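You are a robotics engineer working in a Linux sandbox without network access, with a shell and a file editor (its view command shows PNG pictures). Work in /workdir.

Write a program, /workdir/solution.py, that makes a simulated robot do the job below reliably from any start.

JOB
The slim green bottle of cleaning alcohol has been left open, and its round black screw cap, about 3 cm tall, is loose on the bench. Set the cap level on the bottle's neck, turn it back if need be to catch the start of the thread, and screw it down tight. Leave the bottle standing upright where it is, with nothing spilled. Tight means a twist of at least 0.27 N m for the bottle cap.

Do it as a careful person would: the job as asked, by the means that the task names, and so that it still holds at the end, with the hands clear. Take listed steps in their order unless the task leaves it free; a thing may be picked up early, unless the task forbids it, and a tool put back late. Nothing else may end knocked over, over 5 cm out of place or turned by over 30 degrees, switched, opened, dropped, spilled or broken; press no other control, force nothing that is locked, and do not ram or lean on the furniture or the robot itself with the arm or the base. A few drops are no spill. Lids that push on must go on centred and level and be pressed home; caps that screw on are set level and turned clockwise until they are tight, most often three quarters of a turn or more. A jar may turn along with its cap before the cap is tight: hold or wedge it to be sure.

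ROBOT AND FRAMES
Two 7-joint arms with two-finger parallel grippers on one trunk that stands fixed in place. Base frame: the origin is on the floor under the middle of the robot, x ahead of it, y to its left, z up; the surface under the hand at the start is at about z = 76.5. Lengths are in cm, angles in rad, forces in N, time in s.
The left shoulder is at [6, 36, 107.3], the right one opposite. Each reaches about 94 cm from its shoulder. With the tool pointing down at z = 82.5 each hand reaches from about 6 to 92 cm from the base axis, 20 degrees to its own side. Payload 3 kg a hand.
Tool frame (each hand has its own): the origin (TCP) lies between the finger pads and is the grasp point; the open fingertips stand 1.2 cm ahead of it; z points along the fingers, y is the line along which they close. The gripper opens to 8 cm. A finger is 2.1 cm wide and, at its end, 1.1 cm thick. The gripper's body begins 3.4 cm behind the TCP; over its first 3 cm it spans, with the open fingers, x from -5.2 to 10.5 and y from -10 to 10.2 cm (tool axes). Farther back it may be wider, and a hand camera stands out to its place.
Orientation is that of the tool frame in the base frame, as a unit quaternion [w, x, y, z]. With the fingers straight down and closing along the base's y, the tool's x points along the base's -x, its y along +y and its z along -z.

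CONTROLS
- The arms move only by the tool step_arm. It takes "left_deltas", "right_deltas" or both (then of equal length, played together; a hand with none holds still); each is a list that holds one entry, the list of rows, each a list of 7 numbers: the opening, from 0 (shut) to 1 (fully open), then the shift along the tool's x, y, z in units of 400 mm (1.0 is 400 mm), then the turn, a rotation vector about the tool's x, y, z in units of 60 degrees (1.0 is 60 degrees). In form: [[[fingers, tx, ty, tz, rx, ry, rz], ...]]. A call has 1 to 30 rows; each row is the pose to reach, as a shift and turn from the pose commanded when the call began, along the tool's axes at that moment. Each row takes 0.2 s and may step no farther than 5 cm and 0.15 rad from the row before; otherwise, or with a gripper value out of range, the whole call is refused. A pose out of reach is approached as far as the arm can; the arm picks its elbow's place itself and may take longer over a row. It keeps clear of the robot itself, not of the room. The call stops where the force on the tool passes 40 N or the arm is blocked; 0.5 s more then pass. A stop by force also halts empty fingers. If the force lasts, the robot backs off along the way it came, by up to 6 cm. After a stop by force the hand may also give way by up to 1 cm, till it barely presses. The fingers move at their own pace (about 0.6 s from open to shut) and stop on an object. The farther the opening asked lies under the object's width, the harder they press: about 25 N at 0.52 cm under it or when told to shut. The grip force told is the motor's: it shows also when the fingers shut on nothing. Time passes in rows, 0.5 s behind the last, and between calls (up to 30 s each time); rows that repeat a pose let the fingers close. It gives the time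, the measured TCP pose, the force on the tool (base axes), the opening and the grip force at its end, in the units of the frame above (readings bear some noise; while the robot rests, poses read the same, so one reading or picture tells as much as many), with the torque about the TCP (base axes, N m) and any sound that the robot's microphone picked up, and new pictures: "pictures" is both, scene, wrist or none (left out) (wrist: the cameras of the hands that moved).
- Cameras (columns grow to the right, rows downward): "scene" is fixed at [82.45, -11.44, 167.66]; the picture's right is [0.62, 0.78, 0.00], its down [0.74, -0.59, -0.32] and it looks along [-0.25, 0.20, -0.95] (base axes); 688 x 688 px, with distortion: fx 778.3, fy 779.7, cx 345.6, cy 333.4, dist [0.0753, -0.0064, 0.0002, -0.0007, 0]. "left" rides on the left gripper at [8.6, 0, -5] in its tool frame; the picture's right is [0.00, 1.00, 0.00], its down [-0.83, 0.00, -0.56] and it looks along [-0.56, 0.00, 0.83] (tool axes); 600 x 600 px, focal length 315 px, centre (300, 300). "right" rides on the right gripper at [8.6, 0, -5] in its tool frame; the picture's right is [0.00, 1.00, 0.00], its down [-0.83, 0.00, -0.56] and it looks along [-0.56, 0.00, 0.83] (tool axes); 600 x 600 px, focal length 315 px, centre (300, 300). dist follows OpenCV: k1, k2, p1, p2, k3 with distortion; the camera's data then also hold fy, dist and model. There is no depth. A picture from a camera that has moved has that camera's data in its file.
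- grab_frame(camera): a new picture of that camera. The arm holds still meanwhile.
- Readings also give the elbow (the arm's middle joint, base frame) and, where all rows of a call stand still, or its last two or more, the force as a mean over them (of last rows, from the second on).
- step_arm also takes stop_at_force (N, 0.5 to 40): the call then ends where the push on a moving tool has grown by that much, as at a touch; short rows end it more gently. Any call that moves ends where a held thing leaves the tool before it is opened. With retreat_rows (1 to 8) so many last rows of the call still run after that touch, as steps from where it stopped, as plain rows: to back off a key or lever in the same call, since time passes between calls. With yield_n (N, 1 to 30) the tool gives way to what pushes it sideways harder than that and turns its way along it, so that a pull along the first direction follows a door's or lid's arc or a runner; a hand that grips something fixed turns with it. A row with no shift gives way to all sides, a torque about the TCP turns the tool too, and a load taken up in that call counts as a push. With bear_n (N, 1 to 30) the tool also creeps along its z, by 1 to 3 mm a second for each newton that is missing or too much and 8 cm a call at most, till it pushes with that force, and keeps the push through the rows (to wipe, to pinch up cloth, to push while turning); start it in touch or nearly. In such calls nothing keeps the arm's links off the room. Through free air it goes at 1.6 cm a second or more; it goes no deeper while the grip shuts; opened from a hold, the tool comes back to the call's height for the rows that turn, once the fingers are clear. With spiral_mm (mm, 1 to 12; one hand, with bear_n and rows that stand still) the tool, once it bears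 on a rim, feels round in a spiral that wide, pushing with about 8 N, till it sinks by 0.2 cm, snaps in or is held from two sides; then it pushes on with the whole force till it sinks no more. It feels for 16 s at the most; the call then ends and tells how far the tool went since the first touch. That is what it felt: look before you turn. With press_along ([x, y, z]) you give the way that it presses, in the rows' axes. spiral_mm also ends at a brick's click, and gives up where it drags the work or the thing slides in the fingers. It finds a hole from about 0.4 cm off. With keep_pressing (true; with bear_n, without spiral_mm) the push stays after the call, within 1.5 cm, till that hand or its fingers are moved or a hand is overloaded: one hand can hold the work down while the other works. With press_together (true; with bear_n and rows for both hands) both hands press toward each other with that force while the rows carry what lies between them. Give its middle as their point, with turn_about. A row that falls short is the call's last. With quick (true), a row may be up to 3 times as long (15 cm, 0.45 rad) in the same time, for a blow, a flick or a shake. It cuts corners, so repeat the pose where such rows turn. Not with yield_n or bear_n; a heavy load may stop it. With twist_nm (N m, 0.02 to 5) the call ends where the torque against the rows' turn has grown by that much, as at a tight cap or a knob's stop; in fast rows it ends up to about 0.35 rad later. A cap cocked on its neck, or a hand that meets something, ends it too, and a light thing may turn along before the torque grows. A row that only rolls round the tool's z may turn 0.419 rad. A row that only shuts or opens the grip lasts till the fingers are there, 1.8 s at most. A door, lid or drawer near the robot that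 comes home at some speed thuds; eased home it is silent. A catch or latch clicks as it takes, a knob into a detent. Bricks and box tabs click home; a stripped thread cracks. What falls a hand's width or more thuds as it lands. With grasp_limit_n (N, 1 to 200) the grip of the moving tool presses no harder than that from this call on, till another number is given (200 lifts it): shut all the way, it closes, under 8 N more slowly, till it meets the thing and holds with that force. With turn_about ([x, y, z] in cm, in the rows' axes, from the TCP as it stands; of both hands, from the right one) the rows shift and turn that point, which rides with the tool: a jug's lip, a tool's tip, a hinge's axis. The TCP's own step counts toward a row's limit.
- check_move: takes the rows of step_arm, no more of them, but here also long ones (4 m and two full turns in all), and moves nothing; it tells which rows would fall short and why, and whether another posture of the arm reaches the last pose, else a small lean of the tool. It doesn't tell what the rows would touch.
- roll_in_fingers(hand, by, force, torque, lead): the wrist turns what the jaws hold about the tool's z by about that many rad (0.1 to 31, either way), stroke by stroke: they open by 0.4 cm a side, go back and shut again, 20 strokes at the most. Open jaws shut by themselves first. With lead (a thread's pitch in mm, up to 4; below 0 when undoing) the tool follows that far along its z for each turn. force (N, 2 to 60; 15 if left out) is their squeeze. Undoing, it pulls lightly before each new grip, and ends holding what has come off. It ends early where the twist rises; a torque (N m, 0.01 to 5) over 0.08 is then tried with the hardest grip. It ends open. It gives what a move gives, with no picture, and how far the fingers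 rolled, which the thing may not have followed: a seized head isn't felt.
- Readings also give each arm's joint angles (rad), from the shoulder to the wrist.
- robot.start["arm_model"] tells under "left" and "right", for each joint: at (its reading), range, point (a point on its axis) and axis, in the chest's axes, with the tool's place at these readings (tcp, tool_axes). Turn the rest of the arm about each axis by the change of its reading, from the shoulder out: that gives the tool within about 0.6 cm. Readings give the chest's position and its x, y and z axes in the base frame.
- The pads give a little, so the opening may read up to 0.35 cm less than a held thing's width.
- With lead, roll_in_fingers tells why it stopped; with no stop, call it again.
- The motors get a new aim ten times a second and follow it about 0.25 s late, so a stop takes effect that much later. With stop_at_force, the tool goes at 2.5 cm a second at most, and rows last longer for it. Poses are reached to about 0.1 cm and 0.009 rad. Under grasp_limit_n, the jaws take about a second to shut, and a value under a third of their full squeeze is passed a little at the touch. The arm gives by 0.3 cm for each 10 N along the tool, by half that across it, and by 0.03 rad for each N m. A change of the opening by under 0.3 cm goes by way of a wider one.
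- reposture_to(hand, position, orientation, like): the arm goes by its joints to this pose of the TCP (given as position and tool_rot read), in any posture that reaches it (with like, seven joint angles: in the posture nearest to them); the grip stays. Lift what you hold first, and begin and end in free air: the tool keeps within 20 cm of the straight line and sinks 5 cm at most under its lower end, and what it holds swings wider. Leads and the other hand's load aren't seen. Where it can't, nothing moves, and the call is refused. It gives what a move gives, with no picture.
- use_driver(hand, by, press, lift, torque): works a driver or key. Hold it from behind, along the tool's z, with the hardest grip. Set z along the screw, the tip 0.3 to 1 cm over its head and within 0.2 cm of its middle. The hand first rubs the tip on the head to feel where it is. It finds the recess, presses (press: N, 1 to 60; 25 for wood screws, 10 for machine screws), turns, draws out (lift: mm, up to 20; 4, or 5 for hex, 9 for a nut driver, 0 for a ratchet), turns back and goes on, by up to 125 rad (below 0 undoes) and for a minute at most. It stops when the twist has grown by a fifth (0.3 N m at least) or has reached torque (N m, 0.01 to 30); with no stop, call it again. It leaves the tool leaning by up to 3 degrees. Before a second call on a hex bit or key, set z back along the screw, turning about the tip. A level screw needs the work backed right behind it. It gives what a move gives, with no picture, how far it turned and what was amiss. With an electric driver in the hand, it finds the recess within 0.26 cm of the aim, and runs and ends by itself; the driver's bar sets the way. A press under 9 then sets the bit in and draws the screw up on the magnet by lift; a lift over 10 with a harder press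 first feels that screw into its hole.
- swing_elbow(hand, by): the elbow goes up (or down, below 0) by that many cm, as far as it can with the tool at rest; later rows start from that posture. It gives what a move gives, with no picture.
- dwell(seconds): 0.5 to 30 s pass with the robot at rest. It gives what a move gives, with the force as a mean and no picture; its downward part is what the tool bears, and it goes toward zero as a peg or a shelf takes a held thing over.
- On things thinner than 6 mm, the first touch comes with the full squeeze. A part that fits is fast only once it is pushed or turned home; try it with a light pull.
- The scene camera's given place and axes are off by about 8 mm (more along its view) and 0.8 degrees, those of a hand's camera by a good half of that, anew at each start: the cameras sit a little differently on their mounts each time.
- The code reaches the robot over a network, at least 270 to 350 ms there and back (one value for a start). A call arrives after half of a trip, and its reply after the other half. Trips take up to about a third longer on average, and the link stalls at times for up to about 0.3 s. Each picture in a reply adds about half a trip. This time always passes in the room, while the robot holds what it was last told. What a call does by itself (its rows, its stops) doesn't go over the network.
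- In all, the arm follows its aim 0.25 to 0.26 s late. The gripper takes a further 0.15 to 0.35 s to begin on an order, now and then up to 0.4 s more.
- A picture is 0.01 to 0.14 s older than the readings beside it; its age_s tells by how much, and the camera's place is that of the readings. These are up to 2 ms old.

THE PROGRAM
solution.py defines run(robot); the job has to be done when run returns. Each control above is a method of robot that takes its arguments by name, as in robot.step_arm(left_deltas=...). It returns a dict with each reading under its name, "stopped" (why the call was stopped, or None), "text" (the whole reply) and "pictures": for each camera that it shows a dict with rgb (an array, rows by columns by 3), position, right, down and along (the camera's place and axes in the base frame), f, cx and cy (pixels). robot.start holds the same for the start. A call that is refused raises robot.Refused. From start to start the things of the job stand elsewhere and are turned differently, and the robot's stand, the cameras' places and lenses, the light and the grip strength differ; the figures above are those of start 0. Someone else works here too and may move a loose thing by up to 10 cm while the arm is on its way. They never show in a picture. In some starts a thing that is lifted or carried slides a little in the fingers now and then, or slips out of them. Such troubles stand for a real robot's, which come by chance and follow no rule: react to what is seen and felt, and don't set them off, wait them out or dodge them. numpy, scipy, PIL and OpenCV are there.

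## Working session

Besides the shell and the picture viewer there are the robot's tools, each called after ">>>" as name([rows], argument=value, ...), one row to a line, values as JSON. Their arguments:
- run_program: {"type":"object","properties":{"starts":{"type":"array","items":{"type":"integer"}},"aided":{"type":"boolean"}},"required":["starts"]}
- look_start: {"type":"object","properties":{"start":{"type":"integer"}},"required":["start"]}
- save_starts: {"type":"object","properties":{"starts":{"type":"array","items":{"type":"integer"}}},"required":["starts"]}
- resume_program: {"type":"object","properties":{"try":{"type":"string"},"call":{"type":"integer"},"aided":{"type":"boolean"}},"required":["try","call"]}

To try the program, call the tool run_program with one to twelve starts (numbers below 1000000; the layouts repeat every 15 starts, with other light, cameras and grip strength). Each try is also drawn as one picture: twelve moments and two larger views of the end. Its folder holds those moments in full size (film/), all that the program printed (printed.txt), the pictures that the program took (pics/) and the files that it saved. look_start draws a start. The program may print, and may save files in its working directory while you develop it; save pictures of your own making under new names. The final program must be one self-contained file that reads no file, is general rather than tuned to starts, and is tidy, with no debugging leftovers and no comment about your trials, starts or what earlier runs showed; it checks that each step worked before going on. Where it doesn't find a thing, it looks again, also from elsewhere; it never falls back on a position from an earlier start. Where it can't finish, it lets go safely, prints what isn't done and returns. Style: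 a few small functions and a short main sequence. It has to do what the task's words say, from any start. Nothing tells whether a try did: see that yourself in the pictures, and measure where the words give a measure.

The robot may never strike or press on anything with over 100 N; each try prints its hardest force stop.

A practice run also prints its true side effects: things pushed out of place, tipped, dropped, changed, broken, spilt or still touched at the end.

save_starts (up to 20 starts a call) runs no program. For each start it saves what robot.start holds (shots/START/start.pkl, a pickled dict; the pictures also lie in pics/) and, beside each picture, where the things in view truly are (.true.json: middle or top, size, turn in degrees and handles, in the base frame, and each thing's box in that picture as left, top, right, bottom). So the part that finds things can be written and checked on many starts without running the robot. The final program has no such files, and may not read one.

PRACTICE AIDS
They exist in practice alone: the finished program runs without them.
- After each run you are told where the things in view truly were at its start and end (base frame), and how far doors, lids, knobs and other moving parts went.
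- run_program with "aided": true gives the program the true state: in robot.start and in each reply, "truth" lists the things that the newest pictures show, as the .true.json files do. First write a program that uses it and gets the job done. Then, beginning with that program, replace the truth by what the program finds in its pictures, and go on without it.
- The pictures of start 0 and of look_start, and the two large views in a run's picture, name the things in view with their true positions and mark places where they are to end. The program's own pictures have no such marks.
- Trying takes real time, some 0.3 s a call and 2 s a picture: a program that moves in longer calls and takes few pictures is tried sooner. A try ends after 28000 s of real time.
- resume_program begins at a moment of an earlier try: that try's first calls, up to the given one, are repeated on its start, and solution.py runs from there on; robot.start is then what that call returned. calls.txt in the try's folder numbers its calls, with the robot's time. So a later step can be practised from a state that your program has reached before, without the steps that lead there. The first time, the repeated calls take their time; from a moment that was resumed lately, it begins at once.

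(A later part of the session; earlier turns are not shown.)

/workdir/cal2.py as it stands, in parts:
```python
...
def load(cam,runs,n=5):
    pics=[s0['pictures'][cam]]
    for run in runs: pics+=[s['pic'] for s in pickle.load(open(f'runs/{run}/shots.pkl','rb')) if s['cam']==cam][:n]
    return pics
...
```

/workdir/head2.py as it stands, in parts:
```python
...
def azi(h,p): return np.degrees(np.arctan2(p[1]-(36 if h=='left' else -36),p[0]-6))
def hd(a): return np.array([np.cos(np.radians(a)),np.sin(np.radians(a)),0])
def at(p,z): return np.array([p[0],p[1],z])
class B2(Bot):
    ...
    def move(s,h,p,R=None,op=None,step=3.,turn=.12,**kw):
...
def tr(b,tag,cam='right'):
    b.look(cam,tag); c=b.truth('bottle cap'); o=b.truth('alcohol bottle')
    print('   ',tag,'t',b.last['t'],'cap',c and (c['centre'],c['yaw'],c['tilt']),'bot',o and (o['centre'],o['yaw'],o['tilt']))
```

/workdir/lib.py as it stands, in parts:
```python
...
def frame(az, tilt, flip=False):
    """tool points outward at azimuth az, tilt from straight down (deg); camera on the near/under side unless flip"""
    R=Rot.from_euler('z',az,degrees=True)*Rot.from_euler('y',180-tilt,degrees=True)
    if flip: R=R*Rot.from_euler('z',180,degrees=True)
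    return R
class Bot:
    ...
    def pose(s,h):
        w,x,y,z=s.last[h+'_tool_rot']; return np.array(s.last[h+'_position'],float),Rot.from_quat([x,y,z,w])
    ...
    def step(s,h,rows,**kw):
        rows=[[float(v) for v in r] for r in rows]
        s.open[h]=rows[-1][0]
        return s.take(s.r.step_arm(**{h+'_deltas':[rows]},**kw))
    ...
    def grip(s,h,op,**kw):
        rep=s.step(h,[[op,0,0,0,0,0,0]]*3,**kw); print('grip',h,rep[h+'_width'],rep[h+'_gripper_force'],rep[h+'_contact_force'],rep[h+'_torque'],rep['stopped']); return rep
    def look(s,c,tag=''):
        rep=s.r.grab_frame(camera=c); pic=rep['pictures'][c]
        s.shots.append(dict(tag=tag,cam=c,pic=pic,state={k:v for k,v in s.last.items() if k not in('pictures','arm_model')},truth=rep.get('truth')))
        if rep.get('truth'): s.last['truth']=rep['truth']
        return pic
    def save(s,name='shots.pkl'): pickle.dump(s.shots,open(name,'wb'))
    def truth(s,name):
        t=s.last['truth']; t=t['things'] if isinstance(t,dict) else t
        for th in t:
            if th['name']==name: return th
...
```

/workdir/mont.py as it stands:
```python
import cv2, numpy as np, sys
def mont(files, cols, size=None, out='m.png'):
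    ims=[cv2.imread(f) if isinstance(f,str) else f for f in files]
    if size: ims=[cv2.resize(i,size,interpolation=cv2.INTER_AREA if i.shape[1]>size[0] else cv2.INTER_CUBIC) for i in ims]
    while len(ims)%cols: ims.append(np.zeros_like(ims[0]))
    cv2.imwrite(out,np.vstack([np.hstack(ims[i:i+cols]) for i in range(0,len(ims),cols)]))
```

>>> resume_program(try="016_start8", call=63, aided=true)

```text
start 8: the program ran to its end; ended at 165 s after 36 calls; force stops 0; side effects: alcohol is still touched; alcohol/cap is still touched; picture: runs/017_start8/film.png
truly, at the start (base frame, cm): alcohol bottle middle [81.8, -2.7, 84.0], turned -164.0 degrees; short stand iron plug middle [58.7, -23.0, 80.1], turned 90.0 degrees; iron strip switch middle [58.6, -17.5, 78.1], turned to -12.0 degrees (shut -12.0, open 12.0); spring stand iron plug middle [58.7, -29.0, 80.1], turned 90.0 degrees; tweezers middle [57.9, 32.2, 75.5], turned 76.0 degrees; tweezer leaf middle [58.2, 30.9, 75.4], turned to -0.0 degrees (shut 0.0, open 4.0); bottle cap middle [67.0, 25.0, 76.5], turned -90.0 degrees; empty bulb housing middle [65.0, 7.8, 76.9], turned 71.0 degrees; desoldering pump middle [70.7, 17.5, 76.3], turned -173.0 degrees; worn green sponge middle [71.8, -11.2, 78.0]; spring stand iron cord middle [72.1, -19.8, 78.0]; pump release button middle [74.6, 17.9, 77.5], slid to -0.0 (shut 0.0, open 0.3); red probe lead middle [60.5, 41.2, 75.3]; red test probe middle [64.4, 39.6, 75.5], turned 97.0 degrees
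truly, at the end (base frame, cm): alcohol bottle middle [81.5, -2.7, 84.1], turned -174.0 degrees; bottle cap middle [80.9, -2.6, 91.5], turned -15.0 degrees; broken charger shell middle [88.0, 0.2, 77.1], turned -70.0 degrees; broken plug shell middle [83.5, -9.3, 77.0], turned -40.0 degrees; spring stand iron heat wheel middle [94.8, 2.5, 87.8], turned to 162.0 degrees (shut 0.0, open 270.0); spare led bulb middle [80.9, -15.3, 78.4], turned -93.0 degrees; short stand iron heat wheel middle [87.4, 10.8, 83.3], turned to 162.0 degrees (shut 0.0, open 270.0); spare led board middle [77.0, -15.1, 79.3], turned -93.0 degrees; worn green sponge middle [71.8, -11.2, 78.0]; scrap circuit board middle [93.4, -6.8, 77.2], turned -145.0 degrees; short stand soldering iron middle [92.7, 10.3, 81.5], turned 175.0 degrees; spring stand soldering iron middle [99.2, 3.8, 84.7], turned -164.0 degrees; memory chip middle [82.1, 10.4, 75.1], turned -80.0 degrees; spare iron tip middle [93.2, 10.9, 76.5], turned -95.0 degrees; plastic tub middle [92.8, -19.5, 84.0], turned -90.0 degrees; spare iron tip middle [94.3, 10.9, 76.5], turned -93.0 degrees
truly, parts that move: iron strip switch turns from -12 (shut) to 12 (open) degrees: -12 at the start, -12 to -12 on the way, -12 at the end; tweezer leaf turns from 0 (shut) to 4 (open) degrees: -0 at the start, -0 to -0 on the way, -0 at the end; pump release button slides from 0 (shut) to 3 (open) mm: -0 at the start, -0 to -0 on the way, -0 at the end; pump plunger slides from 0 (shut) to 40 (open) mm: 38 at the start, 38 to 38 on the way, 38 at the end; short stand iron heat wheel turns from 0 (shut) to 270 (open) degrees: 162 at the start, 162 to 162 on the way, 162 at the end; multimeter dial turns from 0 (shut) to 345 (open) degrees: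 345 at the start, 345 to 345 on the way, 345 at the end; multimeter power button slides from 0 (shut) to 2 (open) mm: -0 at the start, -0 to -0 on the way, -0 at the end; spring stand iron heat wheel turns from 0 (shut) to 270 (open) degrees: 162 at the start, 162 to 162 on the way, 162 at the end
[-0.08, 0.09, -0.01] [-0.05, -0.15, 0.02]  []
    stroke t 119.1 cap ([81.4, -2.6, 91.6], 151.0, 1) bot ([81.6, -2.7, 84.0], -166.0, 1)
r [81.7 -2.6 92.5] [ 0.1  1.1  0.5  1.  -0.5  1.  -0. ] BAD [-0.2  0.4 -0.1] [0.5, 4.4, 3.2]  []
grip right 2.43 24.7 [4.2, 0.8, 2.9] [-0.32, 0.28, -0.4] None
2 [81.74 -2.61 92.38] az -16 [4.7, -3.7, 4.7] [-0.02, -0.11, 0.01] [-0.25, -0.05, 0.0]  []
    stroke t 130.3 cap ([81.4, -2.5, 91.5], 102.0, 2) bot ([81.5, -2.7, 84.0], -167.0, 2)
r [81.7 -2.6 92.4] [ 0.2  1.   0.5  1.  -0.4  1.  -0. ] BAD [-0.5  0.4 -0.2] [0.3, 5.5, 2.6]  []
grip right 2.41 25.1 [3.1, 0.4, 2.2] [-0.42, 0.28, -0.49] None
3 [81.56 -2.55 92.23] az -16 [3.3, -3.8, 4.0] [0.21, -0.05, 0.08] [-0.4, 0.01, -0.06]  []
    stroke t 141.9 cap ([81.2, -2.5, 91.5], 60.0, 3) bot ([81.5, -2.6, 84.1], -170.0, 3)
r [81.7 -2.6 92.4] [ 0.2  1.   0.4  1.  -0.4  1.  -0. ] BAD [-0.4  0.5 -0.2] [0.6, 3.7, 2.0]  []
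grip right 2.41 25.3 [3.8, 1.1, 1.7] [-0.37, 0.18, -0.38] None
4 [81.64 -2.53 92.24] az -16 [3.5, -5.2, 4.4] [0.22, -0.16, 0.07] [-0.68, 0.05, -0.03]  []
    stroke t 153.4 cap ([81.1, -2.4, 91.5], 13.0, 4) bot ([81.5, -2.6, 84.1], -172.0, 3)
r [81.7 -2.6 92.3] [ 0.2  1.   0.4  1.  -0.4  1.  -0. ] BAD [-0.4  0.5 -0.2] [0.0, 4.6, 2.8]  []
grip right 2.44 24.9 [2.9, 1.8, 2.7] [-0.53, 0.19, -0.51] None
5 [81.57 -2.49 92.15] az 5 [1.4, 1.3, -0.6] [0.08, -0.01, -0.15] [-0.07, -0.03, 0.09] stopped in row 10 (right hand): the torque grew by the amount asked; the commanded pose is now the measured one []
    stroke t 163.8 cap ([80.9, -2.6, 91.5], -15.0, 5) bot ([81.5, -2.7, 84.1], -174.0, 5)
t: 163.8
left_position: [81.72, -2.59, 86.0]
left_tool_rot: [-0.032, 0.707, 0.044, 0.705]
left_contact_force: [0.0, -0.1, -0.7]
left_torque: [-0.07, -0.03, 0.09]
left_width: 3.98
left_gripper_force: 23.0
left_joint angles: [0.721, 1.126, -0.215, 1.208, -2.131, 0.887, -0.511]
left_elbow: [31.14, 16.03, 113.51]
right_position: [81.57, -2.49, 92.15]
right_tool_rot: [0.113, -0.044, 0.993, -0.001]
right_contact_force: [1.4, 1.3, -0.6]
right_torque: [0.08, -0.01, -0.15]
right_width: 2.43
right_gripper_force: 24.6
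right_joint angles: [0.297, 1.019, 0.255, 0.948, -0.356, 1.0, 0.483]
right_elbow: [35.03, -24.77, 117.1]
right joints allow a turn about the tool's z of: [1.745, -4.189]
chest position: [0.0, 0.02, 107.3]
chest axes: [[1.0, 0.0, 0.0], [0.0, 1.0, 0.0], [0.0, 0.0, 1.0]]
stopped in row 10 (right hand): the torque grew by the amount asked; the commanded pose is now the measured one
```

```bash
cd /workdir; head -18 runs/017_start8/printed.txt | cut -c1-200; python -c "
import pickle,cv2
from mont import mont
S=pickle.load(open('runs/017_start8/shots.pkl','rb'))
S0=pickle.load(open('runs/016_start8/shots.pkl','rb'))
mont([s['pic']['rgb'][...,::-1] for s in S0[-3:]+[S[0],S[1],S[2],S[3],S[-1]]],4,(450,450),'v/a.png')
"
```

```text
grip left 4.07 24.9 [0.3, -1.1, -0.2] [0.01, 0.01, -0.01] None
    held t 93.3 cap ([81.7, -2.6, 91.7], -109.0, 1) bot ([81.7, -2.6, 84.0], -164.0, 1)
lean 13.274409462935738 6.4032516517150615 23.775060420769705
r [ 77.1  -4.6 104. ] [-0.   0.7  0.6  1.3 -0.4  1.   0. ]
r [81.7 -2.6 97. ] [ 0.1  1.   0.6  0.9 -0.5  1.1 -0. ]
    over t 99.2 cap ([81.7, -2.6, 91.7], -109.0, 1) bot ([81.7, -2.6, 84.0], -164.0, 1)
r [81.7 -2.6 92.6] [ 0.1  1.1  0.5  1.  -0.5  1.  -0. ] BAD [0.  0.  0.3] [1.5, 0.7, 4.0]  []
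    at t 101.5 cap ([81.6, -2.6, 91.7], -109.0, 1) bot ([81.6, -2.7, 84.0], -164.0, 1)
grip right 2.43 24.8 [0.5, 1.1, 5.1] [-0.08, 0.26, -0.07] None
0 [81.79 -2.6  92.81] az -16 [0.8, -1.2, 6.4] [-0.11, 0.04, 0.03] [-0.06, -0.03, -0.03]  []
    stroke t 108.0 cap ([81.6, -2.6, 91.6], -159.0, 0) bot ([81.7, -2.6, 84.0], -165.0, 0)
r [81.7 -2.6 92.5] [ 0.1  1.1  0.5  1.  -0.5  1.  -0. ] BAD [-0.1  0.3 -0.2] [0.5, 5.8, 3.1]  []
grip right 2.45 25.4 [4.9, 1.6, 2.7] [-0.34, 0.36, -0.51] None
1 [81.79 -2.69 92.33] az -15 [3.9, -2.6, 3.9] [-0.08, 0.09, -0.01] [-0.05, -0.15, 0.02]  []
    stroke t 119.1 cap ([81.4, -2.6, 91.6], 151.0, 1) bot ([81.6, -2.7, 84.0], -166.0, 1)
r [81.7 -2.6 92.5] [ 0.1  1.1  0.5  1.  -0.5  1.  -0. ] BAD [-0.2  0.4 -0.1] [0.5, 4.4, 3.2]  []
grip right 2.43 24.7 [4.2, 0.8, 2.9] [-0.32, 0.28, -0.4] None
2 [81.74 -2.61 92.38] az -16 [4.7, -3.7, 4.7] [-0.02, -0.11, 0.01] [-0.25, -0.05, 0.0]  []
```

View /workdir/v/a.png

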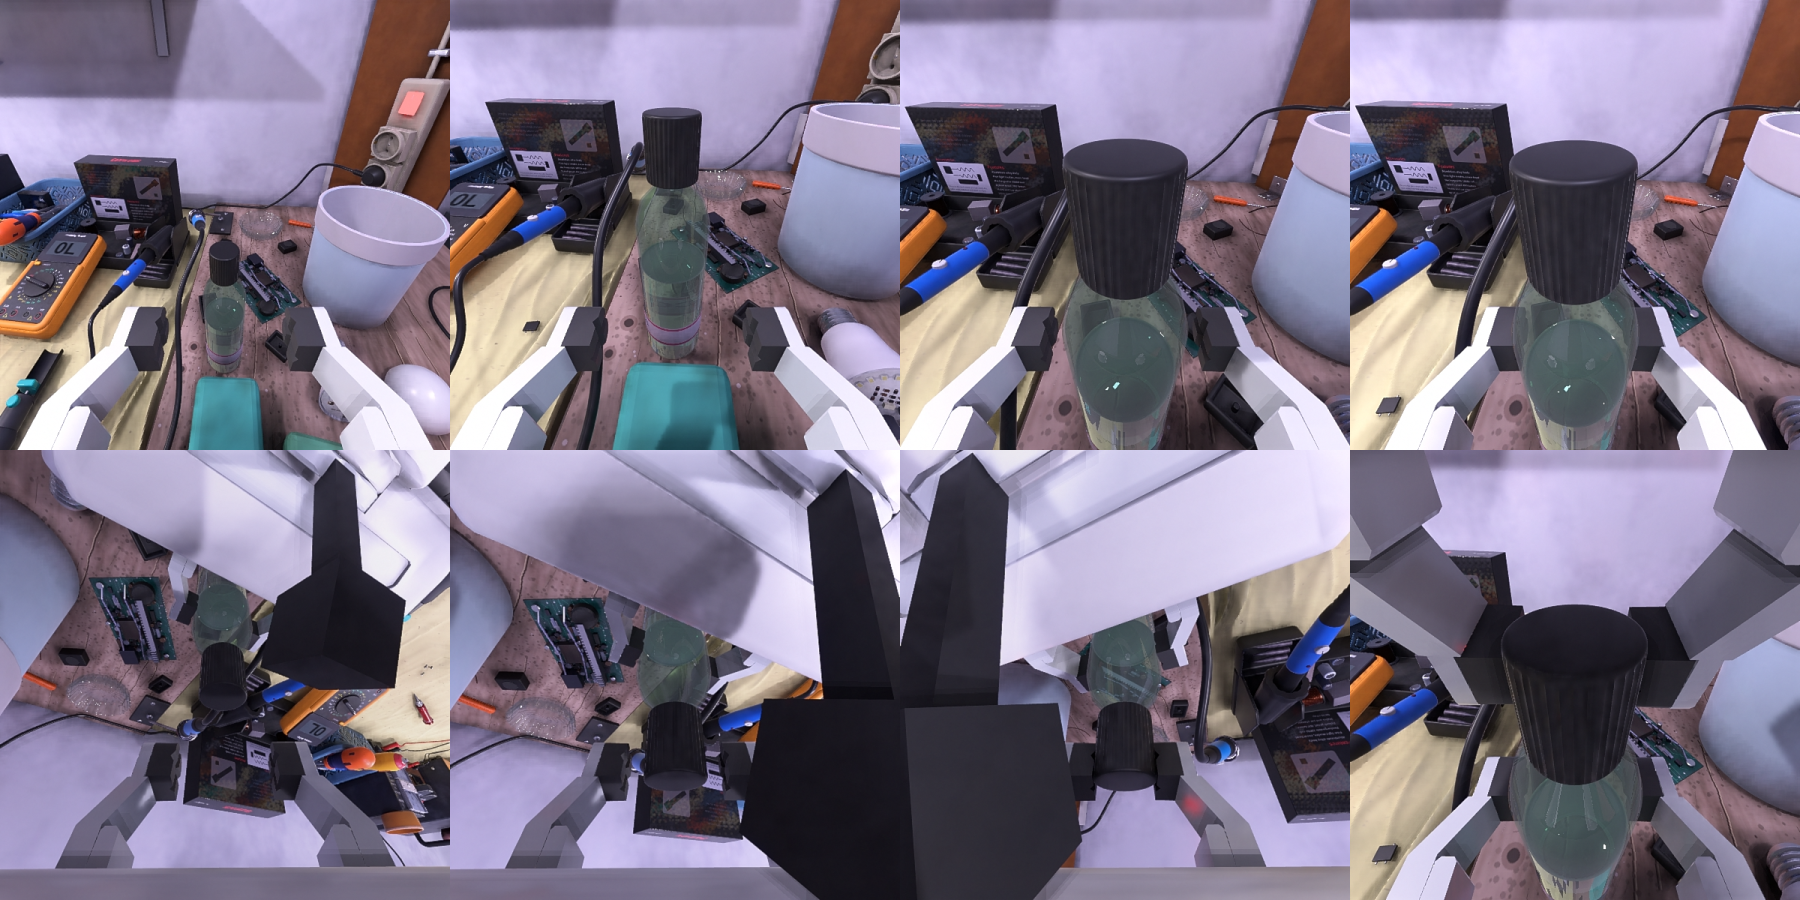

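```bash
cd /workdir; cat head2.py > solution.py; cat >> solution.py <<'EOF'
def path(b,h,poses,op,frm=None,**kw):
    p0,R0=frm or b.pose(h)
    return b.step(h,[[op,*(R0.inv().apply(p-p0)/40),*((R0.inv()*R).as_rotvec()/(np.pi/3))] for p,R in poses],**kw)
def info(b,tag,rep):
    print(tag,b.pose('right')[0],'az %.1f'%(b.pose('right')[1].as_euler('xyz',degrees=True)[2]%360-180),rep['right_contact_force'],rep['right_torque'],rep['left_torque'],(rep['stopped'] or '')[:70],[l[:200] for l in rep['text'].split('\n') if 'out of reach' in l or 'sound' in l or 'crack' in l])
def run(robot):
    b=B2(robot); b.open['left']=.72
    bot=b.pose('left')[0]; ar=azi('right',bot); aH=(azi('left',bot)+ar)/2+8
    b.grip('left',0); tr(b,'held','left')
    bot=at(b.truth('alcohol bottle')['centre'],0)
    lean=float(np.clip((np.hypot(bot[0]-6,bot[1]+36)-79.5)/36,0,.2)); print('lean',np.degrees(lean),aH,ar)
    L=Rot.from_rotvec(lean*hd(ar-90)); foot=at(bot-2*hd(ar),76.5); T=lambda p:foot+L.apply(p-foot)
    p,R=b.pose('left'); b.move('left',T(p),L*R,step=.3,turn=.02); tr(b,'tilted','left')
    a0=aH+22
    b.move('right',at(bot-5*hd(ar),104),L*frame(a0,0),op=.5)
    b.move('right',T(at(bot,97)),L*frame(a0,0),op=.5); tr(b,'over')
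    b.move('right',T(at(bot,92.6)),L*frame(a0,0),step=1); tr(b,'at'); b.quiet=True
    sw=np.radians(50)/(np.pi/3)
    for k in range(12):
        rep=b.step('right',[[0,0,0,0,0,0,0]]); info(b,'grip',rep)
        rep=b.step('right',[[0,0,0,(.1+.055*s)/40,0,0,sw*s] for s in np.linspace(0,1,16)],twist_nm=.2); info(b,k,rep); tr(b,'stroke')
        if rep['stopped']: break
        rep=b.step('right',[[.45,0,0,0,0,0,0]]+[[.45,0,0,-.1/40,0,0,-sw*s] for s in (.33,.67,1)]); info(b,'back',rep)
    for k in range(14):
        rep=b.step('right',[[0,0,0,0,0,0,s/60] for s in (.7,1.5,1.5,1.5)]); info(b,'more',rep)
        if k%3==2: tr(b,'more')
    b.look('left','end'); b.save()
EOF
```

```text
(no output)
```

>>> resume_program(try="016_start8", call=63, aided=true)

```text
start 8: the program ran to its end; ended at 173 s after 51 calls; force stops 0; side effects: alcohol is still touched; alcohol/cap is still touched; sponge is still touched; picture: runs/018_start8/film.png
truly, at the start (base frame, cm): alcohol bottle middle [81.8, -2.7, 84.0], turned -164.0 degrees; short stand iron plug middle [58.7, -23.0, 80.1], turned 90.0 degrees; iron strip switch middle [58.6, -17.5, 78.1], turned to -12.0 degrees (shut -12.0, open 12.0); spring stand iron plug middle [58.7, -29.0, 80.1], turned 90.0 degrees; tweezers middle [57.9, 32.2, 75.5], turned 76.0 degrees; tweezer leaf middle [58.2, 30.9, 75.4], turned to -0.0 degrees (shut 0.0, open 4.0); bottle cap middle [67.0, 25.0, 76.5], turned -90.0 degrees; empty bulb housing middle [65.0, 7.8, 76.9], turned 71.0 degrees; desoldering pump middle [70.7, 17.5, 76.3], turned -173.0 degrees; worn green sponge middle [71.8, -11.2, 78.0]; spring stand iron cord middle [72.1, -19.8, 78.0]; pump release button middle [74.6, 17.9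, 77.5], slid to -0.0 (shut 0.0, open 0.3); red probe lead middle [60.5, 41.2, 75.3]; red test probe middle [64.4, 39.6, 75.5], turned 97.0 degrees
truly, at the end (base frame, cm): alcohol bottle middle [80.8, -2.9, 84.1], turned -173.0 degrees; bottle cap middle [80.3, -3.1, 91.4], turned -20.0 degrees; broken plug shell middle [83.5, -9.3, 77.0], turned -40.0 degrees; broken charger shell middle [88.0, 0.2, 77.1], turned -70.0 degrees; spare led bulb middle [80.9, -15.3, 78.4], turned -93.0 degrees; spare led board middle [77.0, -15.1, 79.3], turned -93.0 degrees; spring stand iron heat wheel middle [94.8, 2.5, 87.8], turned to 162.0 degrees (shut 0.0, open 270.0); short stand iron heat wheel middle [87.4, 10.8, 83.3], turned to 162.0 degrees (shut 0.0, open 270.0); scrap circuit board middle [93.4, -6.8, 77.2], turned -145.0 degrees; short stand soldering iron middle [92.7, 10.3, 81.5], turned 175.0 degrees; memory chip middle [82.1, 10.4, 75.1], turned -80.0 degrees; spring stand soldering iron middle [99.2, 3.8, 84.7], turned -163.0 degrees; plastic tub middle [92.8, -19.5, 84.0], turned -90.0 degrees; spring stand iron cord middle [72.1, -19.8, 78.0]; spare iron tip middle [93.2, 10.9, 76.5], turned -95.0 degrees; empty bulb housing middle [65.0, 7.8, 76.9], turned 71.0 degrees
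truly, parts that move: iron strip switch turns from -12 (shut) to 12 (open) degrees: -12 at the start, -12 to -12 on the way, -12 at the end; tweezer leaf turns from 0 (shut) to 4 (open) degrees: -0 at the start, -0 to -0 on the way, -0 at the end; pump release button slides from 0 (shut) to 3 (open) mm: -0 at the start, -0 to -0 on the way, -0 at the end; spring stand iron heat wheel turns from 0 (shut) to 270 (open) degrees: 162 at the start, 162 to 162 on the way, 162 at the end; short stand iron heat wheel turns from 0 (shut) to 270 (open) degrees: 162 at the start, 162 to 162 on the way, 162 at the end

back [80.35 -3.15 92.38] az 28.5 [0.3, 0.4, -0.4] [0.01, -0.01, 0.01] [-0.03, 0.03, -0.02]  []
grip [80.36 -3.13 92.38] az 28.2 [-0.4, -0.3, -0.1] [-0.01, 0.03, 0.0] [-0.01, 0.02, -0.03]  []
4 [80.42 -3.09 92.29] az -21.6 [-1.0, -2.0, 3.1] [-0.1, -0.11, 0.17] [-0.05, 0.25, -0.15]  []
    stroke t 141.4 cap ([80.5, -3.1, 91.5], 1.0, 5) bot ([81.0, -2.9, 84.1], -165.0, 5)
back [80.36 -3.05 92.22] az 28.6 [-0.4, 1.1, -1.3] [0.0, -0.05, -0.03] [0.01, -0.04, -0.06]  []
grip [80.43 -3.08 92.31] az 28.2 [0.4, -0.6, 0.9] [0.01, 0.01, 0.02] [-0.03, -0.01, -0.03]  []
5 [80.38 -3.06 92.29] az 25.4 [0.5, -0.9, 1.9] [-0.03, 0.04, -0.14] [-0.12, -0.03, 0.14] stopped in row 4 (right hand): the torque grew by the amount asked; th []
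    stroke t 146.7 cap ([80.4, -3.1, 91.5], -2.0, 5) bot ([81.0, -2.9, 84.1], -165.0, 5)
more [80.38 -3.06 92.29] az 24.5 [-0.1, -0.3, -0.1] [0.03, -0.03, 0.17] [-0.07, -0.03, -0.19]  []
more [80.39 -3.06 92.29] az 23.4 [1.0, -0.1, 0.1] [0.01, 0.03, 0.27] [-0.04, 0.0, -0.25]  []
more [80.39 -3.07 92.29] az 21.7 [-0.7, -0.3, -0.1] [0.01, -0.02, 0.32] [-0.05, 0.03, -0.26]  []
    more t 152.1 cap ([80.4, -3.1, 91.5], -6.0, 5) bot ([81.0, -2.9, 84.1], -166.0, 5)
more [80.39 -3.06 92.28] az 20.3 [-0.1, -0.6, -0.5] [0.01, 0.03, 0.3] [-0.04, 0.0, -0.27]  []
more [80.4  -3.07 92.28] az 18.8 [-0.2, 0.1, 0.4] [0.02, -0.01, 0.41] [-0.07, 0.05, -0.33]  []
more [80.4  -3.07 92.28] az 17.5 [-0.1, -0.7, 0.3] [-0.01, 0.01, 0.37] [-0.06, 0.03, -0.37]  []
    more t 157.4 cap ([80.4, -3.1, 91.5], -10.0, 5) bot ([81.0, -2.9, 84.1], -166.0, 5)
more [80.41 -3.06 92.28] az 15.7 [-0.1, -1.2, -0.1] [0.02, -0.01, 0.36] [-0.07, 0.09, -0.38]  []
more [80.41 -3.06 92.28] az 14.1 [0.3, 0.0, -0.5] [0.02, -0.01, 0.39] [-0.08, 0.08, -0.38]  []
more [80.41 -3.07 92.28] az 12.8 [-1.5, -1.0, -0.6] [-0.05, -0.01, 0.35] [-0.02, 0.12, -0.41]  []
    more t 162.7 cap ([80.4, -3.1, 91.5], -14.0, 5) bot ([81.0, -2.9, 84.1], -167.0, 5)
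more [80.39 -3.08 92.27] az 11.2 [-1.4, -1.5, -0.7] [0.02, 0.04, 0.38] [-0.08, 0.12, -0.43]  []
more [80.39 -3.03 92.27] az 9.6 [-2.6, -0.6, 0.4] [-0.01, 0.07, 0.38] [-0.1, 0.11, -0.3]  []
more [80.31 -3.11 92.26] az 8.3 [-2.0, -1.6, -0.1] [-0.03, 0.08, 0.33] [-0.09, 0.1, -0.36]  []
    more t 168.1 cap ([80.3, -3.1, 91.5], -18.0, 5) bot ([80.9, -2.9, 84.1], -171.0, 5)
more [80.31 -3.09 92.26] az 6.8 [-2.9, -1.4, 0.0] [0.05, 0.0, 0.4] [-0.14, 0.19, -0.38]  []
more [80.33 -3.1  92.26] az 5.5 [-2.6, -1.7, 0.7] [-0.1, 0.03, 0.45] [-0.05, 0.2, -0.44]  []
```

```bash
cd /workdir; python -c "
import pickle,cv2,numpy as np
from mont import mont
S=pickle.load(open('runs/016_start4/shots.pkl','rb'))
R=[s['pic']['rgb'] for s in S if s['cam']=='right']
R=[R[i] for i in (0,2,3,6,7,8,9,10)]
mont([r[...,::-1] for r in R],4,(480,480),'v/a.png')
for k in range(15):
    s=pickle.load(open(f'shots/{k}/start.pkl','rb')); print(k,s['left_position'],s['right_position'],s['left_tool_rot'],s['right_tool_rot'])
"
```

```text
0 [60.61, 31.78, 108.04] [65.67, -20.73, 107.35] [0.0, 0.0, 1.0, 0.0] [0.0, 0.0, 1.0, 0.0]
1 [52.25, 32.93, 106.09] [64.82, -13.21, 115.23] [0.0, 0.0, 1.0, 0.0] [0.0, 0.0, 1.0, 0.0]
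2 [56.22, 25.35, 105.12] [61.61, -23.32, 106.31] [0.0, 0.0, 1.0, 0.0] [0.0, 0.0, 1.0, 0.0]
3 [49.25, 30.41, 115.29] [56.02, -14.58, 107.3] [0.0, 0.0, 1.0, 0.0] [0.0, 0.0, 1.0, 0.0]
4 [55.49, 18.87, 106.5] [56.37, -25.94, 105.51] [0.0, 0.0, 1.0, 0.0] [0.0, 0.0, 1.0, 0.0]
5 [52.01, 18.1, 112.56] [52.92, -23.82, 113.17] [0.0, 0.0, 1.0, 0.0] [0.0, 0.0, 1.0, 0.0]
6 [48.86, 27.91, 115.4] [51.3, -15.28, 114.87] [0.0, 0.0, 1.0, 0.0] [0.0, 0.0, 1.0, 0.0]
7 [62.22, 29.18, 115.42] [58.59, -22.42, 109.0] [0.0, 0.0, 1.0, 0.0] [0.0, 0.0, 1.0, 0.0]
8 [50.2, 21.44, 114.12] [49.84, -12.69, 114.86] [0.0, 0.0, 1.0, 0.0] [0.0, 0.0, 1.0, 0.0]
9 [49.84, 27.38, 111.68] [51.51, -25.38, 105.39] [0.0, 0.0, 1.0, 0.0] [0.0, 0.0, 1.0, 0.0]
10 [50.79, 20.54, 107.5] [49.25, -22.16, 115.54] [0.0, 0.0, 1.0, 0.0] [0.0, 0.0, 1.0, 0.0]
11 [49.92, 26.87, 114.25] [56.46, -15.95, 105.01] [0.0, 0.0, 1.0, 0.0] [0.0, 0.0, 1.0, 0.0]
12 [52.36, 23.13, 106.81] [54.65, -24.1, 113.47] [0.0, 0.0, 1.0, 0.0] [0.0, 0.0, 1.0, 0.0]
13 [51.74, 19.51, 111.14] [64.07, -22.28, 115.22] [0.0, 0.0, 1.0, 0.0] [0.0, 0.0, 1.0, 0.0]
14 [46.58, 22.46, 113.53] [56.63, -17.36, 107.55] [0.0, 0.0, 1.0, 0.0] [0.0, 0.0, 1.0, 0.0]
```

View /workdir/v/a.png

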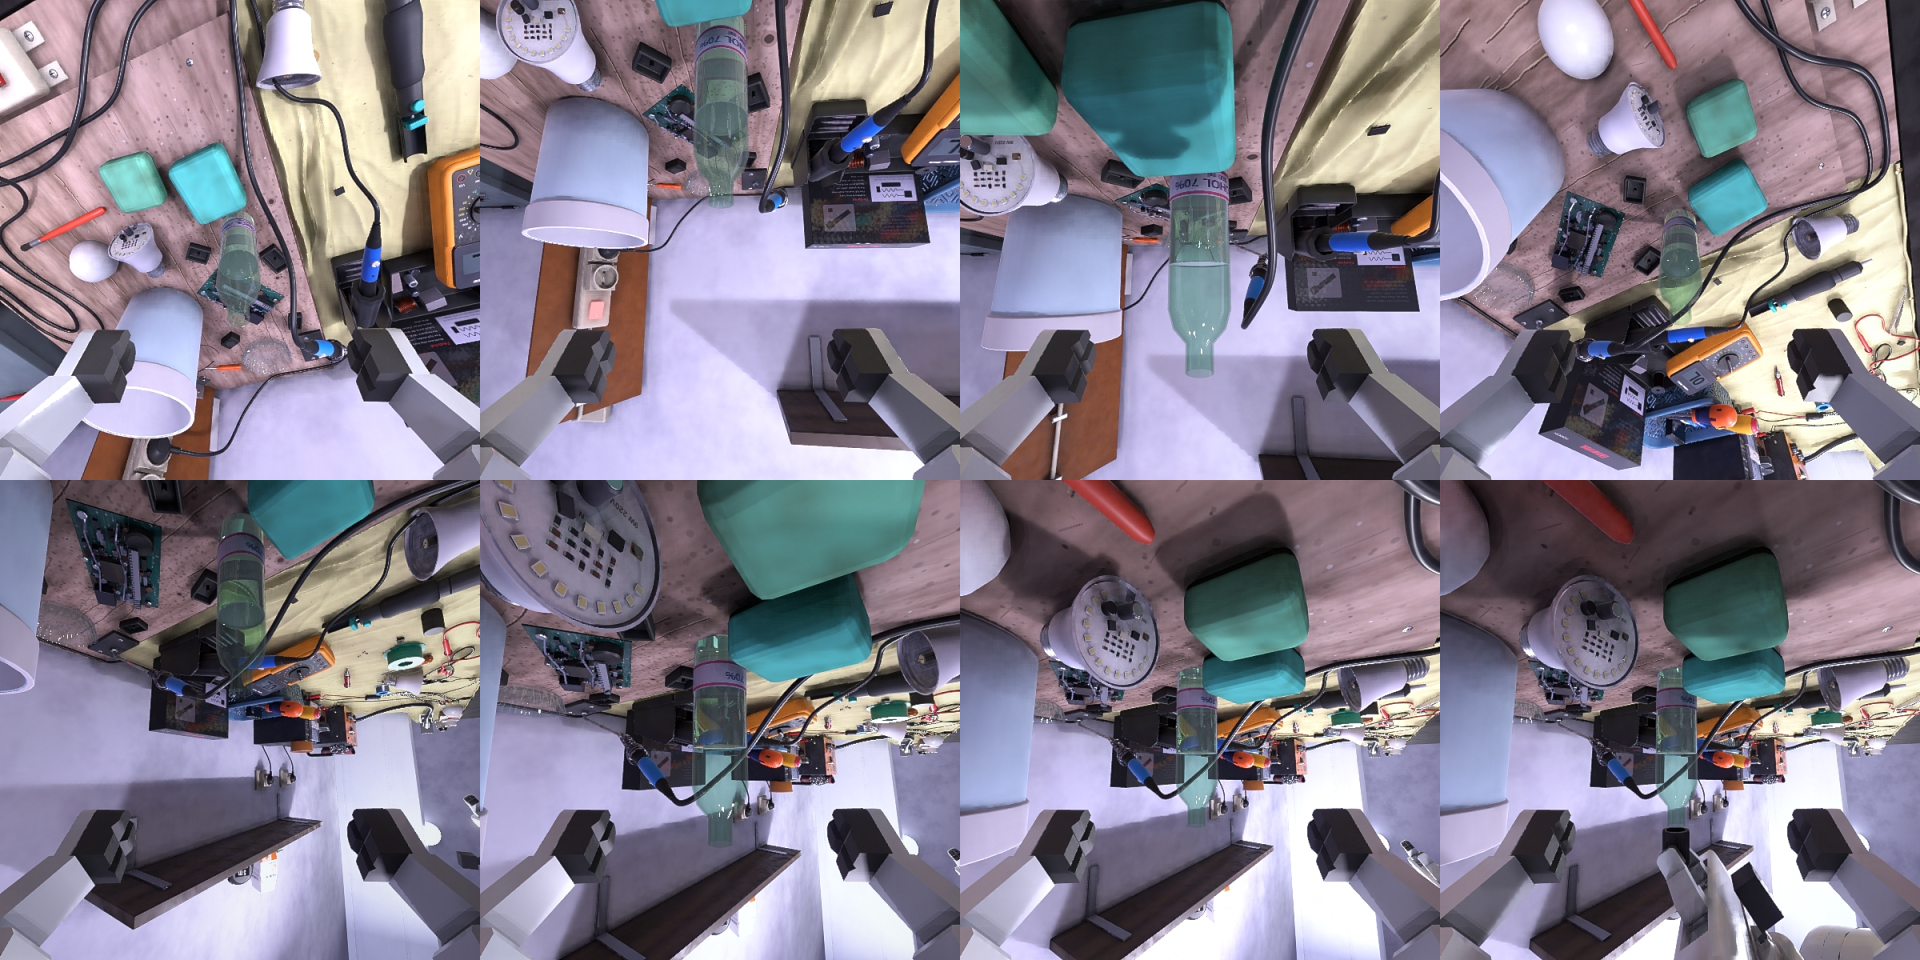

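```bash
cd /workdir; python -c "
import pickle,cv2,numpy as np
from mont import mont
ims=[]
for st in (4,8):
    S=pickle.load(open(f'runs/016_start{st}/shots.pkl','rb'))
    R=[s['pic']['rgb'] for s in S if s['cam']=='right']
    ims+=[np.ascontiguousarray(R[i][370:490,240:360,::-1][::-1,::-1]) for i in (8,10,11,12)]
mont(ims,4,(480,480),'v/a.png')
L=[s['pic']['rgb'][...,::-1] for s in S if s['cam']=='left']
mont(L[:9],5,(384,384),'v/b.png')
"
```

```text
(no output)
```

View /workdir/v/a.png

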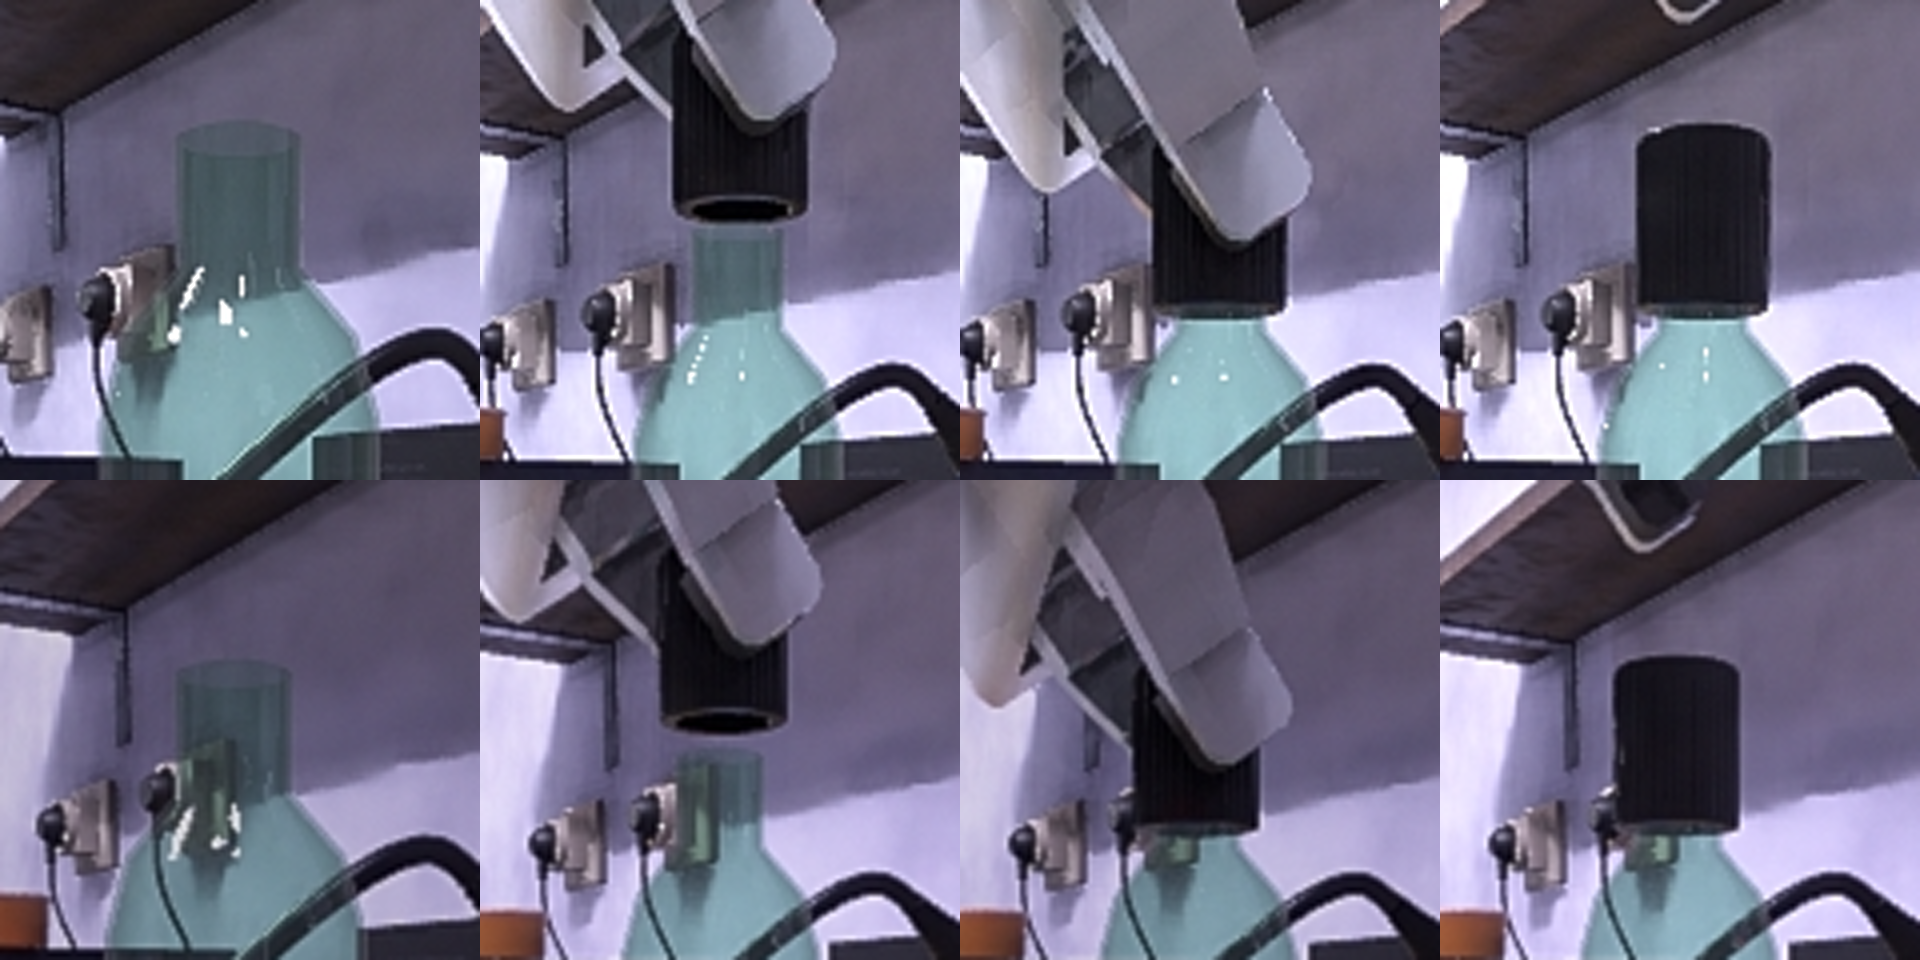

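View /workdir/v/b.png

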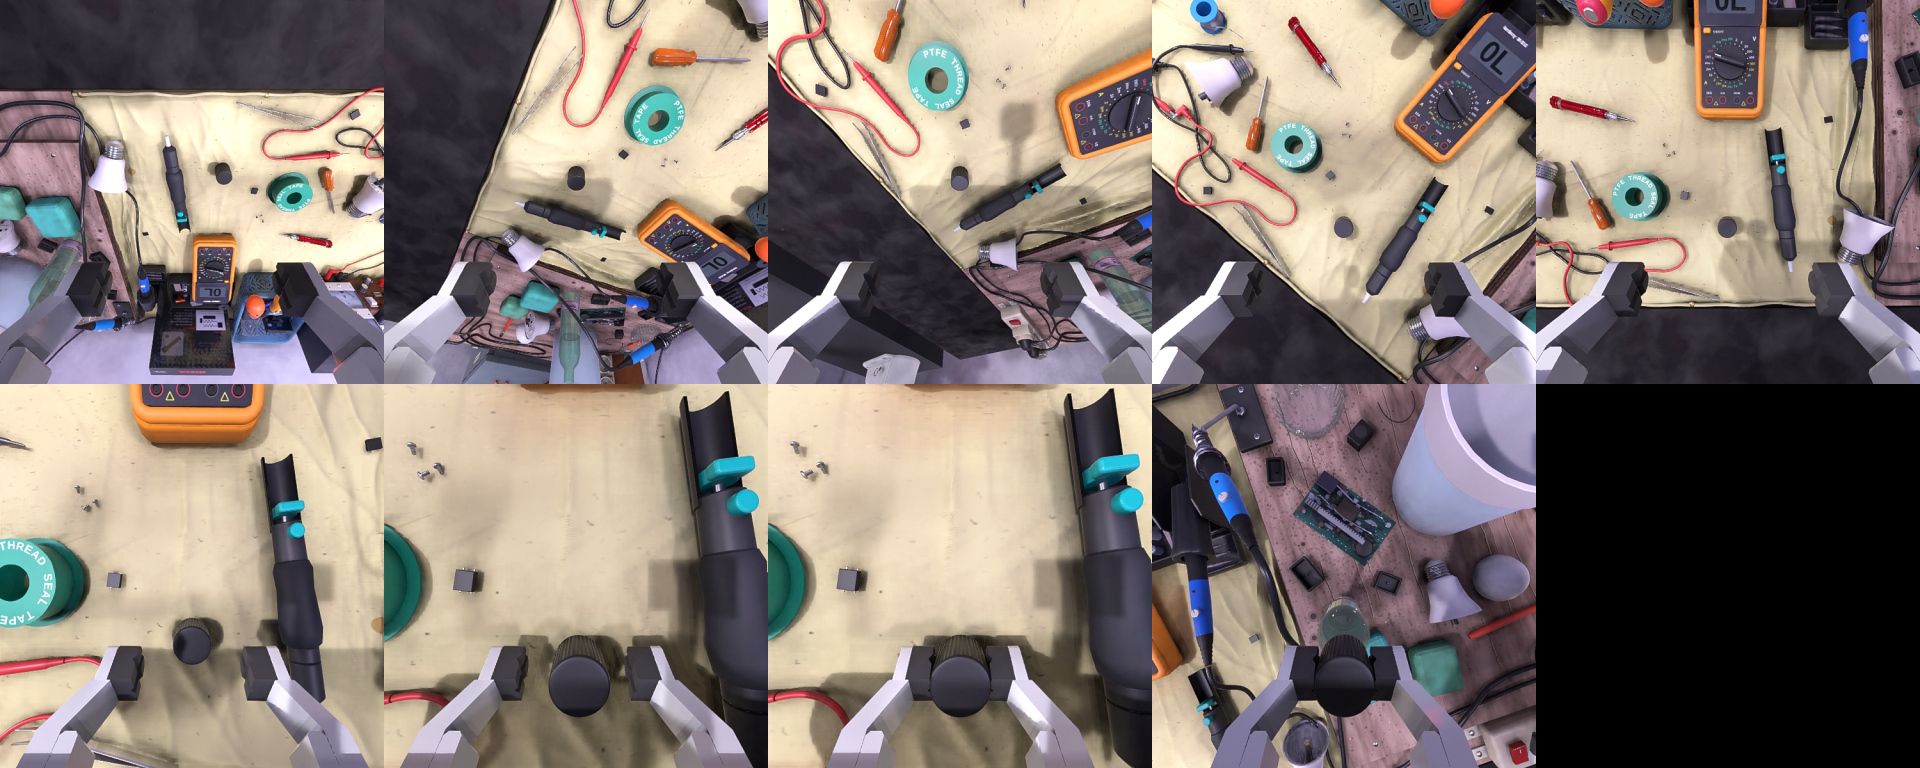

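```bash
cd /workdir; cat head2.py > solution.py; cat >> solution.py <<'EOF'
def run(robot):
    b=B2(robot); b.open['left']=0
    print(b.pose('left')[0],b.last['left_width'])
    rep=b.move('left',[67,25,96]); print(rep['text']); tr(b,'up','left')
    b.look('scene')
    b.step('left',[[1,0,0,0,0,0,0]]*3); tr(b,'open','left')
    cap=np.array(b.truth('bottle cap')['centre']); print(b.truth('bottle cap'))
    b.move('left',at(cap,87),frame(0,35,True)); tr(b,'v','left')
    for az in (-120,-60,0,60):
        b.move('left',at(cap-2*hd(az),86),frame(az,0)); tr(b,'v','left')
    b.save()
EOF
```

```text
(no output)
```

>>> resume_program(try="011_start8", call=23, aided=true)

```text
start 8: the program ran to its end; ended at 55 s after 15 calls; force stops 0; side effects: none; picture: runs/019_start8/film.png
truly, at the start (base frame, cm): alcohol bottle middle [81.8, -2.7, 84.0], turned -164.0 degrees; short stand iron plug middle [58.7, -23.0, 80.1], turned 90.0 degrees; iron strip switch middle [58.6, -17.5, 78.1], turned to -12.0 degrees (shut -12.0, open 12.0); spring stand iron plug middle [58.7, -29.0, 80.1], turned 90.0 degrees; tweezers middle [57.9, 32.2, 75.5], turned 76.0 degrees; tweezer leaf middle [58.2, 30.9, 75.4], turned to -0.0 degrees (shut 0.0, open 4.0); bottle cap middle [67.0, 25.0, 76.5], turned -90.0 degrees; empty bulb housing middle [65.0, 7.8, 76.9], turned 71.0 degrees; desoldering pump middle [70.7, 17.5, 76.3], turned -173.0 degrees; worn green sponge middle [71.8, -11.2, 78.0]; spring stand iron cord middle [72.1, -19.8, 78.0]; pump release button middle [74.6, 17.9, 77.5], slid to -0.0 (shut 0.0, open 0.3); red probe lead middle [60.5, 41.2, 75.3]; red test probe middle [64.4, 39.6, 75.5], turned 97.0 degrees
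truly, at the end (base frame, cm): alcohol bottle middle [81.8, -2.7, 84.0], turned -164.0 degrees; bottle cap middle [64.6, 25.1, 76.3], turned -93.0 degrees; spring stand iron cord middle [72.1, -19.8, 78.0]; worn green sponge middle [71.8, -11.2, 78.0]; spare led board middle [77.0, -15.1, 79.3], turned -93.0 degrees; desoldering pump middle [70.7, 17.5, 76.3], turned -173.0 degrees; short stand iron cord middle [73.1, -21.3, 77.1]; tweezer leaf middle [58.2, 30.9, 75.4], turned to -0.0 degrees (shut 0.0, open 4.0); tweezers middle [57.9, 32.2, 75.5], turned 76.0 degrees; flux brush middle [74.1, -23.9, 77.0], turned -85.0 degrees; pump release button middle [74.6, 17.9, 77.5], slid to -0.0 (shut 0.0, open 0.3); spare led bulb middle [80.9, -15.3, 78.4], turned -93.0 degrees; bridge rectifier middle [71.2, 31.0, 75.2], turned -98.0 degrees; spare bulb diffuser middle [79.5, -23.0, 78.3], turned -90.0 degrees; pump plunger middle [76.3, 18.1, 76.6], slid to 3.8 (shut 0.0, open 4.0); teal sponge middle [74.7, -3.6, 78.3]
truly, parts that move: iron strip switch turns from -12 (shut) to 12 (open) degrees: -12 at the start, -12 to -12 on the way, -12 at the end; tweezer leaf turns from 0 (shut) to 4 (open) degrees: -0 at the start, -0 to -0 on the way, -0 at the end; pump release button slides from 0 (shut) to 3 (open) mm: -0 at the start, -0 to -0 on the way, -0 at the end; pump plunger slides from 0 (shut) to 40 (open) mm: 38 at the start, 38 to 38 on the way, 38 at the end; short stand iron heat wheel turns from 0 (shut) to 270 (open) degrees: 162 at the start, 162 to 162 on the way, 162 at the end; multimeter dial turns from 0 (shut) to 345 (open) degrees: 345 at the start, 345 to 345 on the way, 345 at the end; spring stand iron heat wheel turns from 0 (shut) to 270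 (open) degrees: 162 at the start, 162 to 162 on the way, 162 at the end
[67.09 24.87 77.22] 2.41
l [67 25 96] [ 0.2  0.3 -0.1  2.1 -2.   0.  -1.1] BAD [0.  0.1 0.1] [0.3, -1.0, -0.2] stopped in row 7 (left hand): the held thing left the tool; the commanded pose i []
t: 36.6
left_position: [67.04, 25.07, 96.07]
left_tool_rot: [0.002, 0.924, -0.003, 0.383]
left_contact_force: [0.3, -1.0, -0.2]
left_torque: [0.0, -0.04, 0.04]
left_width: 0.0
left_gripper_force: 19.7
left_joint angles: [0.15, 0.284, -0.093, 2.08, -2.025, 0.021, -1.059]
left_elbow: [22.62, 34.57, 135.31]
right_position: [70.24, -16.46, 89.04]
right_tool_rot: [0.347, -0.388, 0.839, 0.161]
right_contact_force: [-0.4, -0.1, 0.2]
right_torque: [-0.03, 0.05, 0.01]
right_width: 7.99
right_gripper_force: 0.1
right_joint angles: [-0.243, 0.806, 0.361, 1.595, -2.192, -0.424, 1.408]
right_elbow: [33.95, -40.0, 123.61]
left joints allow a turn about the tool's z of: [3.491, -3.316]
chest position: [-0.01, 0.01, 107.3]
chest axes: [[1.0, 0.0, 0.0], [0.0, 1.0, 0.0], [0.0, 0.0, 1.0]]
heard: thud
stopped in row 7 (left hand): the held thing left the tool; the commanded pose is now the measured one
    up t 36.6 cap ([64.6, 25.1, 76.3], -93.0, 90) bot ([81.8, -2.7, 84.0], -164.0, 0)
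    open t 39.6 cap ([64.6, 25.1, 76.3], -93.0, 90) bot ([81.8, -2.7, 84.0], -164.0, 0)
{'name': 'bottle cap', 'centre': [64.6, 25.1, 76.3], 'size': [2.5, 2.5, 3.0], 'yaw': -93.0, 'tilt': 90, 'foot_top_z': [74.9, 77.6]}
l [64.6 25.1 87. ] [ 0.2  0.4 -0.1  2.1 -1.9 -0.  -1.1]
    v t 41.7 cap ([64.6, 25.1, 76.3], -93.0, 90) bot ([81.8, -2.7, 84.0], -164.0, 0)
l [65.6 26.8 86. ] [-0.2  0.5  0.3  2.  -0.2  0.7 -1.8]
    v t 45.1 cap ([64.6, 25.1, 76.3], -93.0, 90) bot ([81.8, -2.7, 84.0], -164.0, 0)
l [63.6 26.8 86. ] [ 0.   0.4  0.1  2.1 -0.1  0.6 -0.8]
    v t 48.1 cap ([64.6, 25.1, 76.3], -93.0, 90) bot ([81.8, -2.7, 84.0], -164.0, 0)
l [62.6 25.1 86. ] [ 0.2  0.4 -0.   2.1  0.   0.6  0.2]
    v t 51.2 cap ([64.6, 25.1, 76.3], -93.0, 90) bot ([81.8, -2.7, 84.0], -164.0, 0)
l [63.6 23.4 86. ] [ 0.4  0.4 -0.2  2.1  0.1  0.7  1.2]
    v t 54.4 cap ([64.6, 25.1, 76.3], -93.0, 90) bot ([81.8, -2.7, 84.0], -164.0, 0)
```

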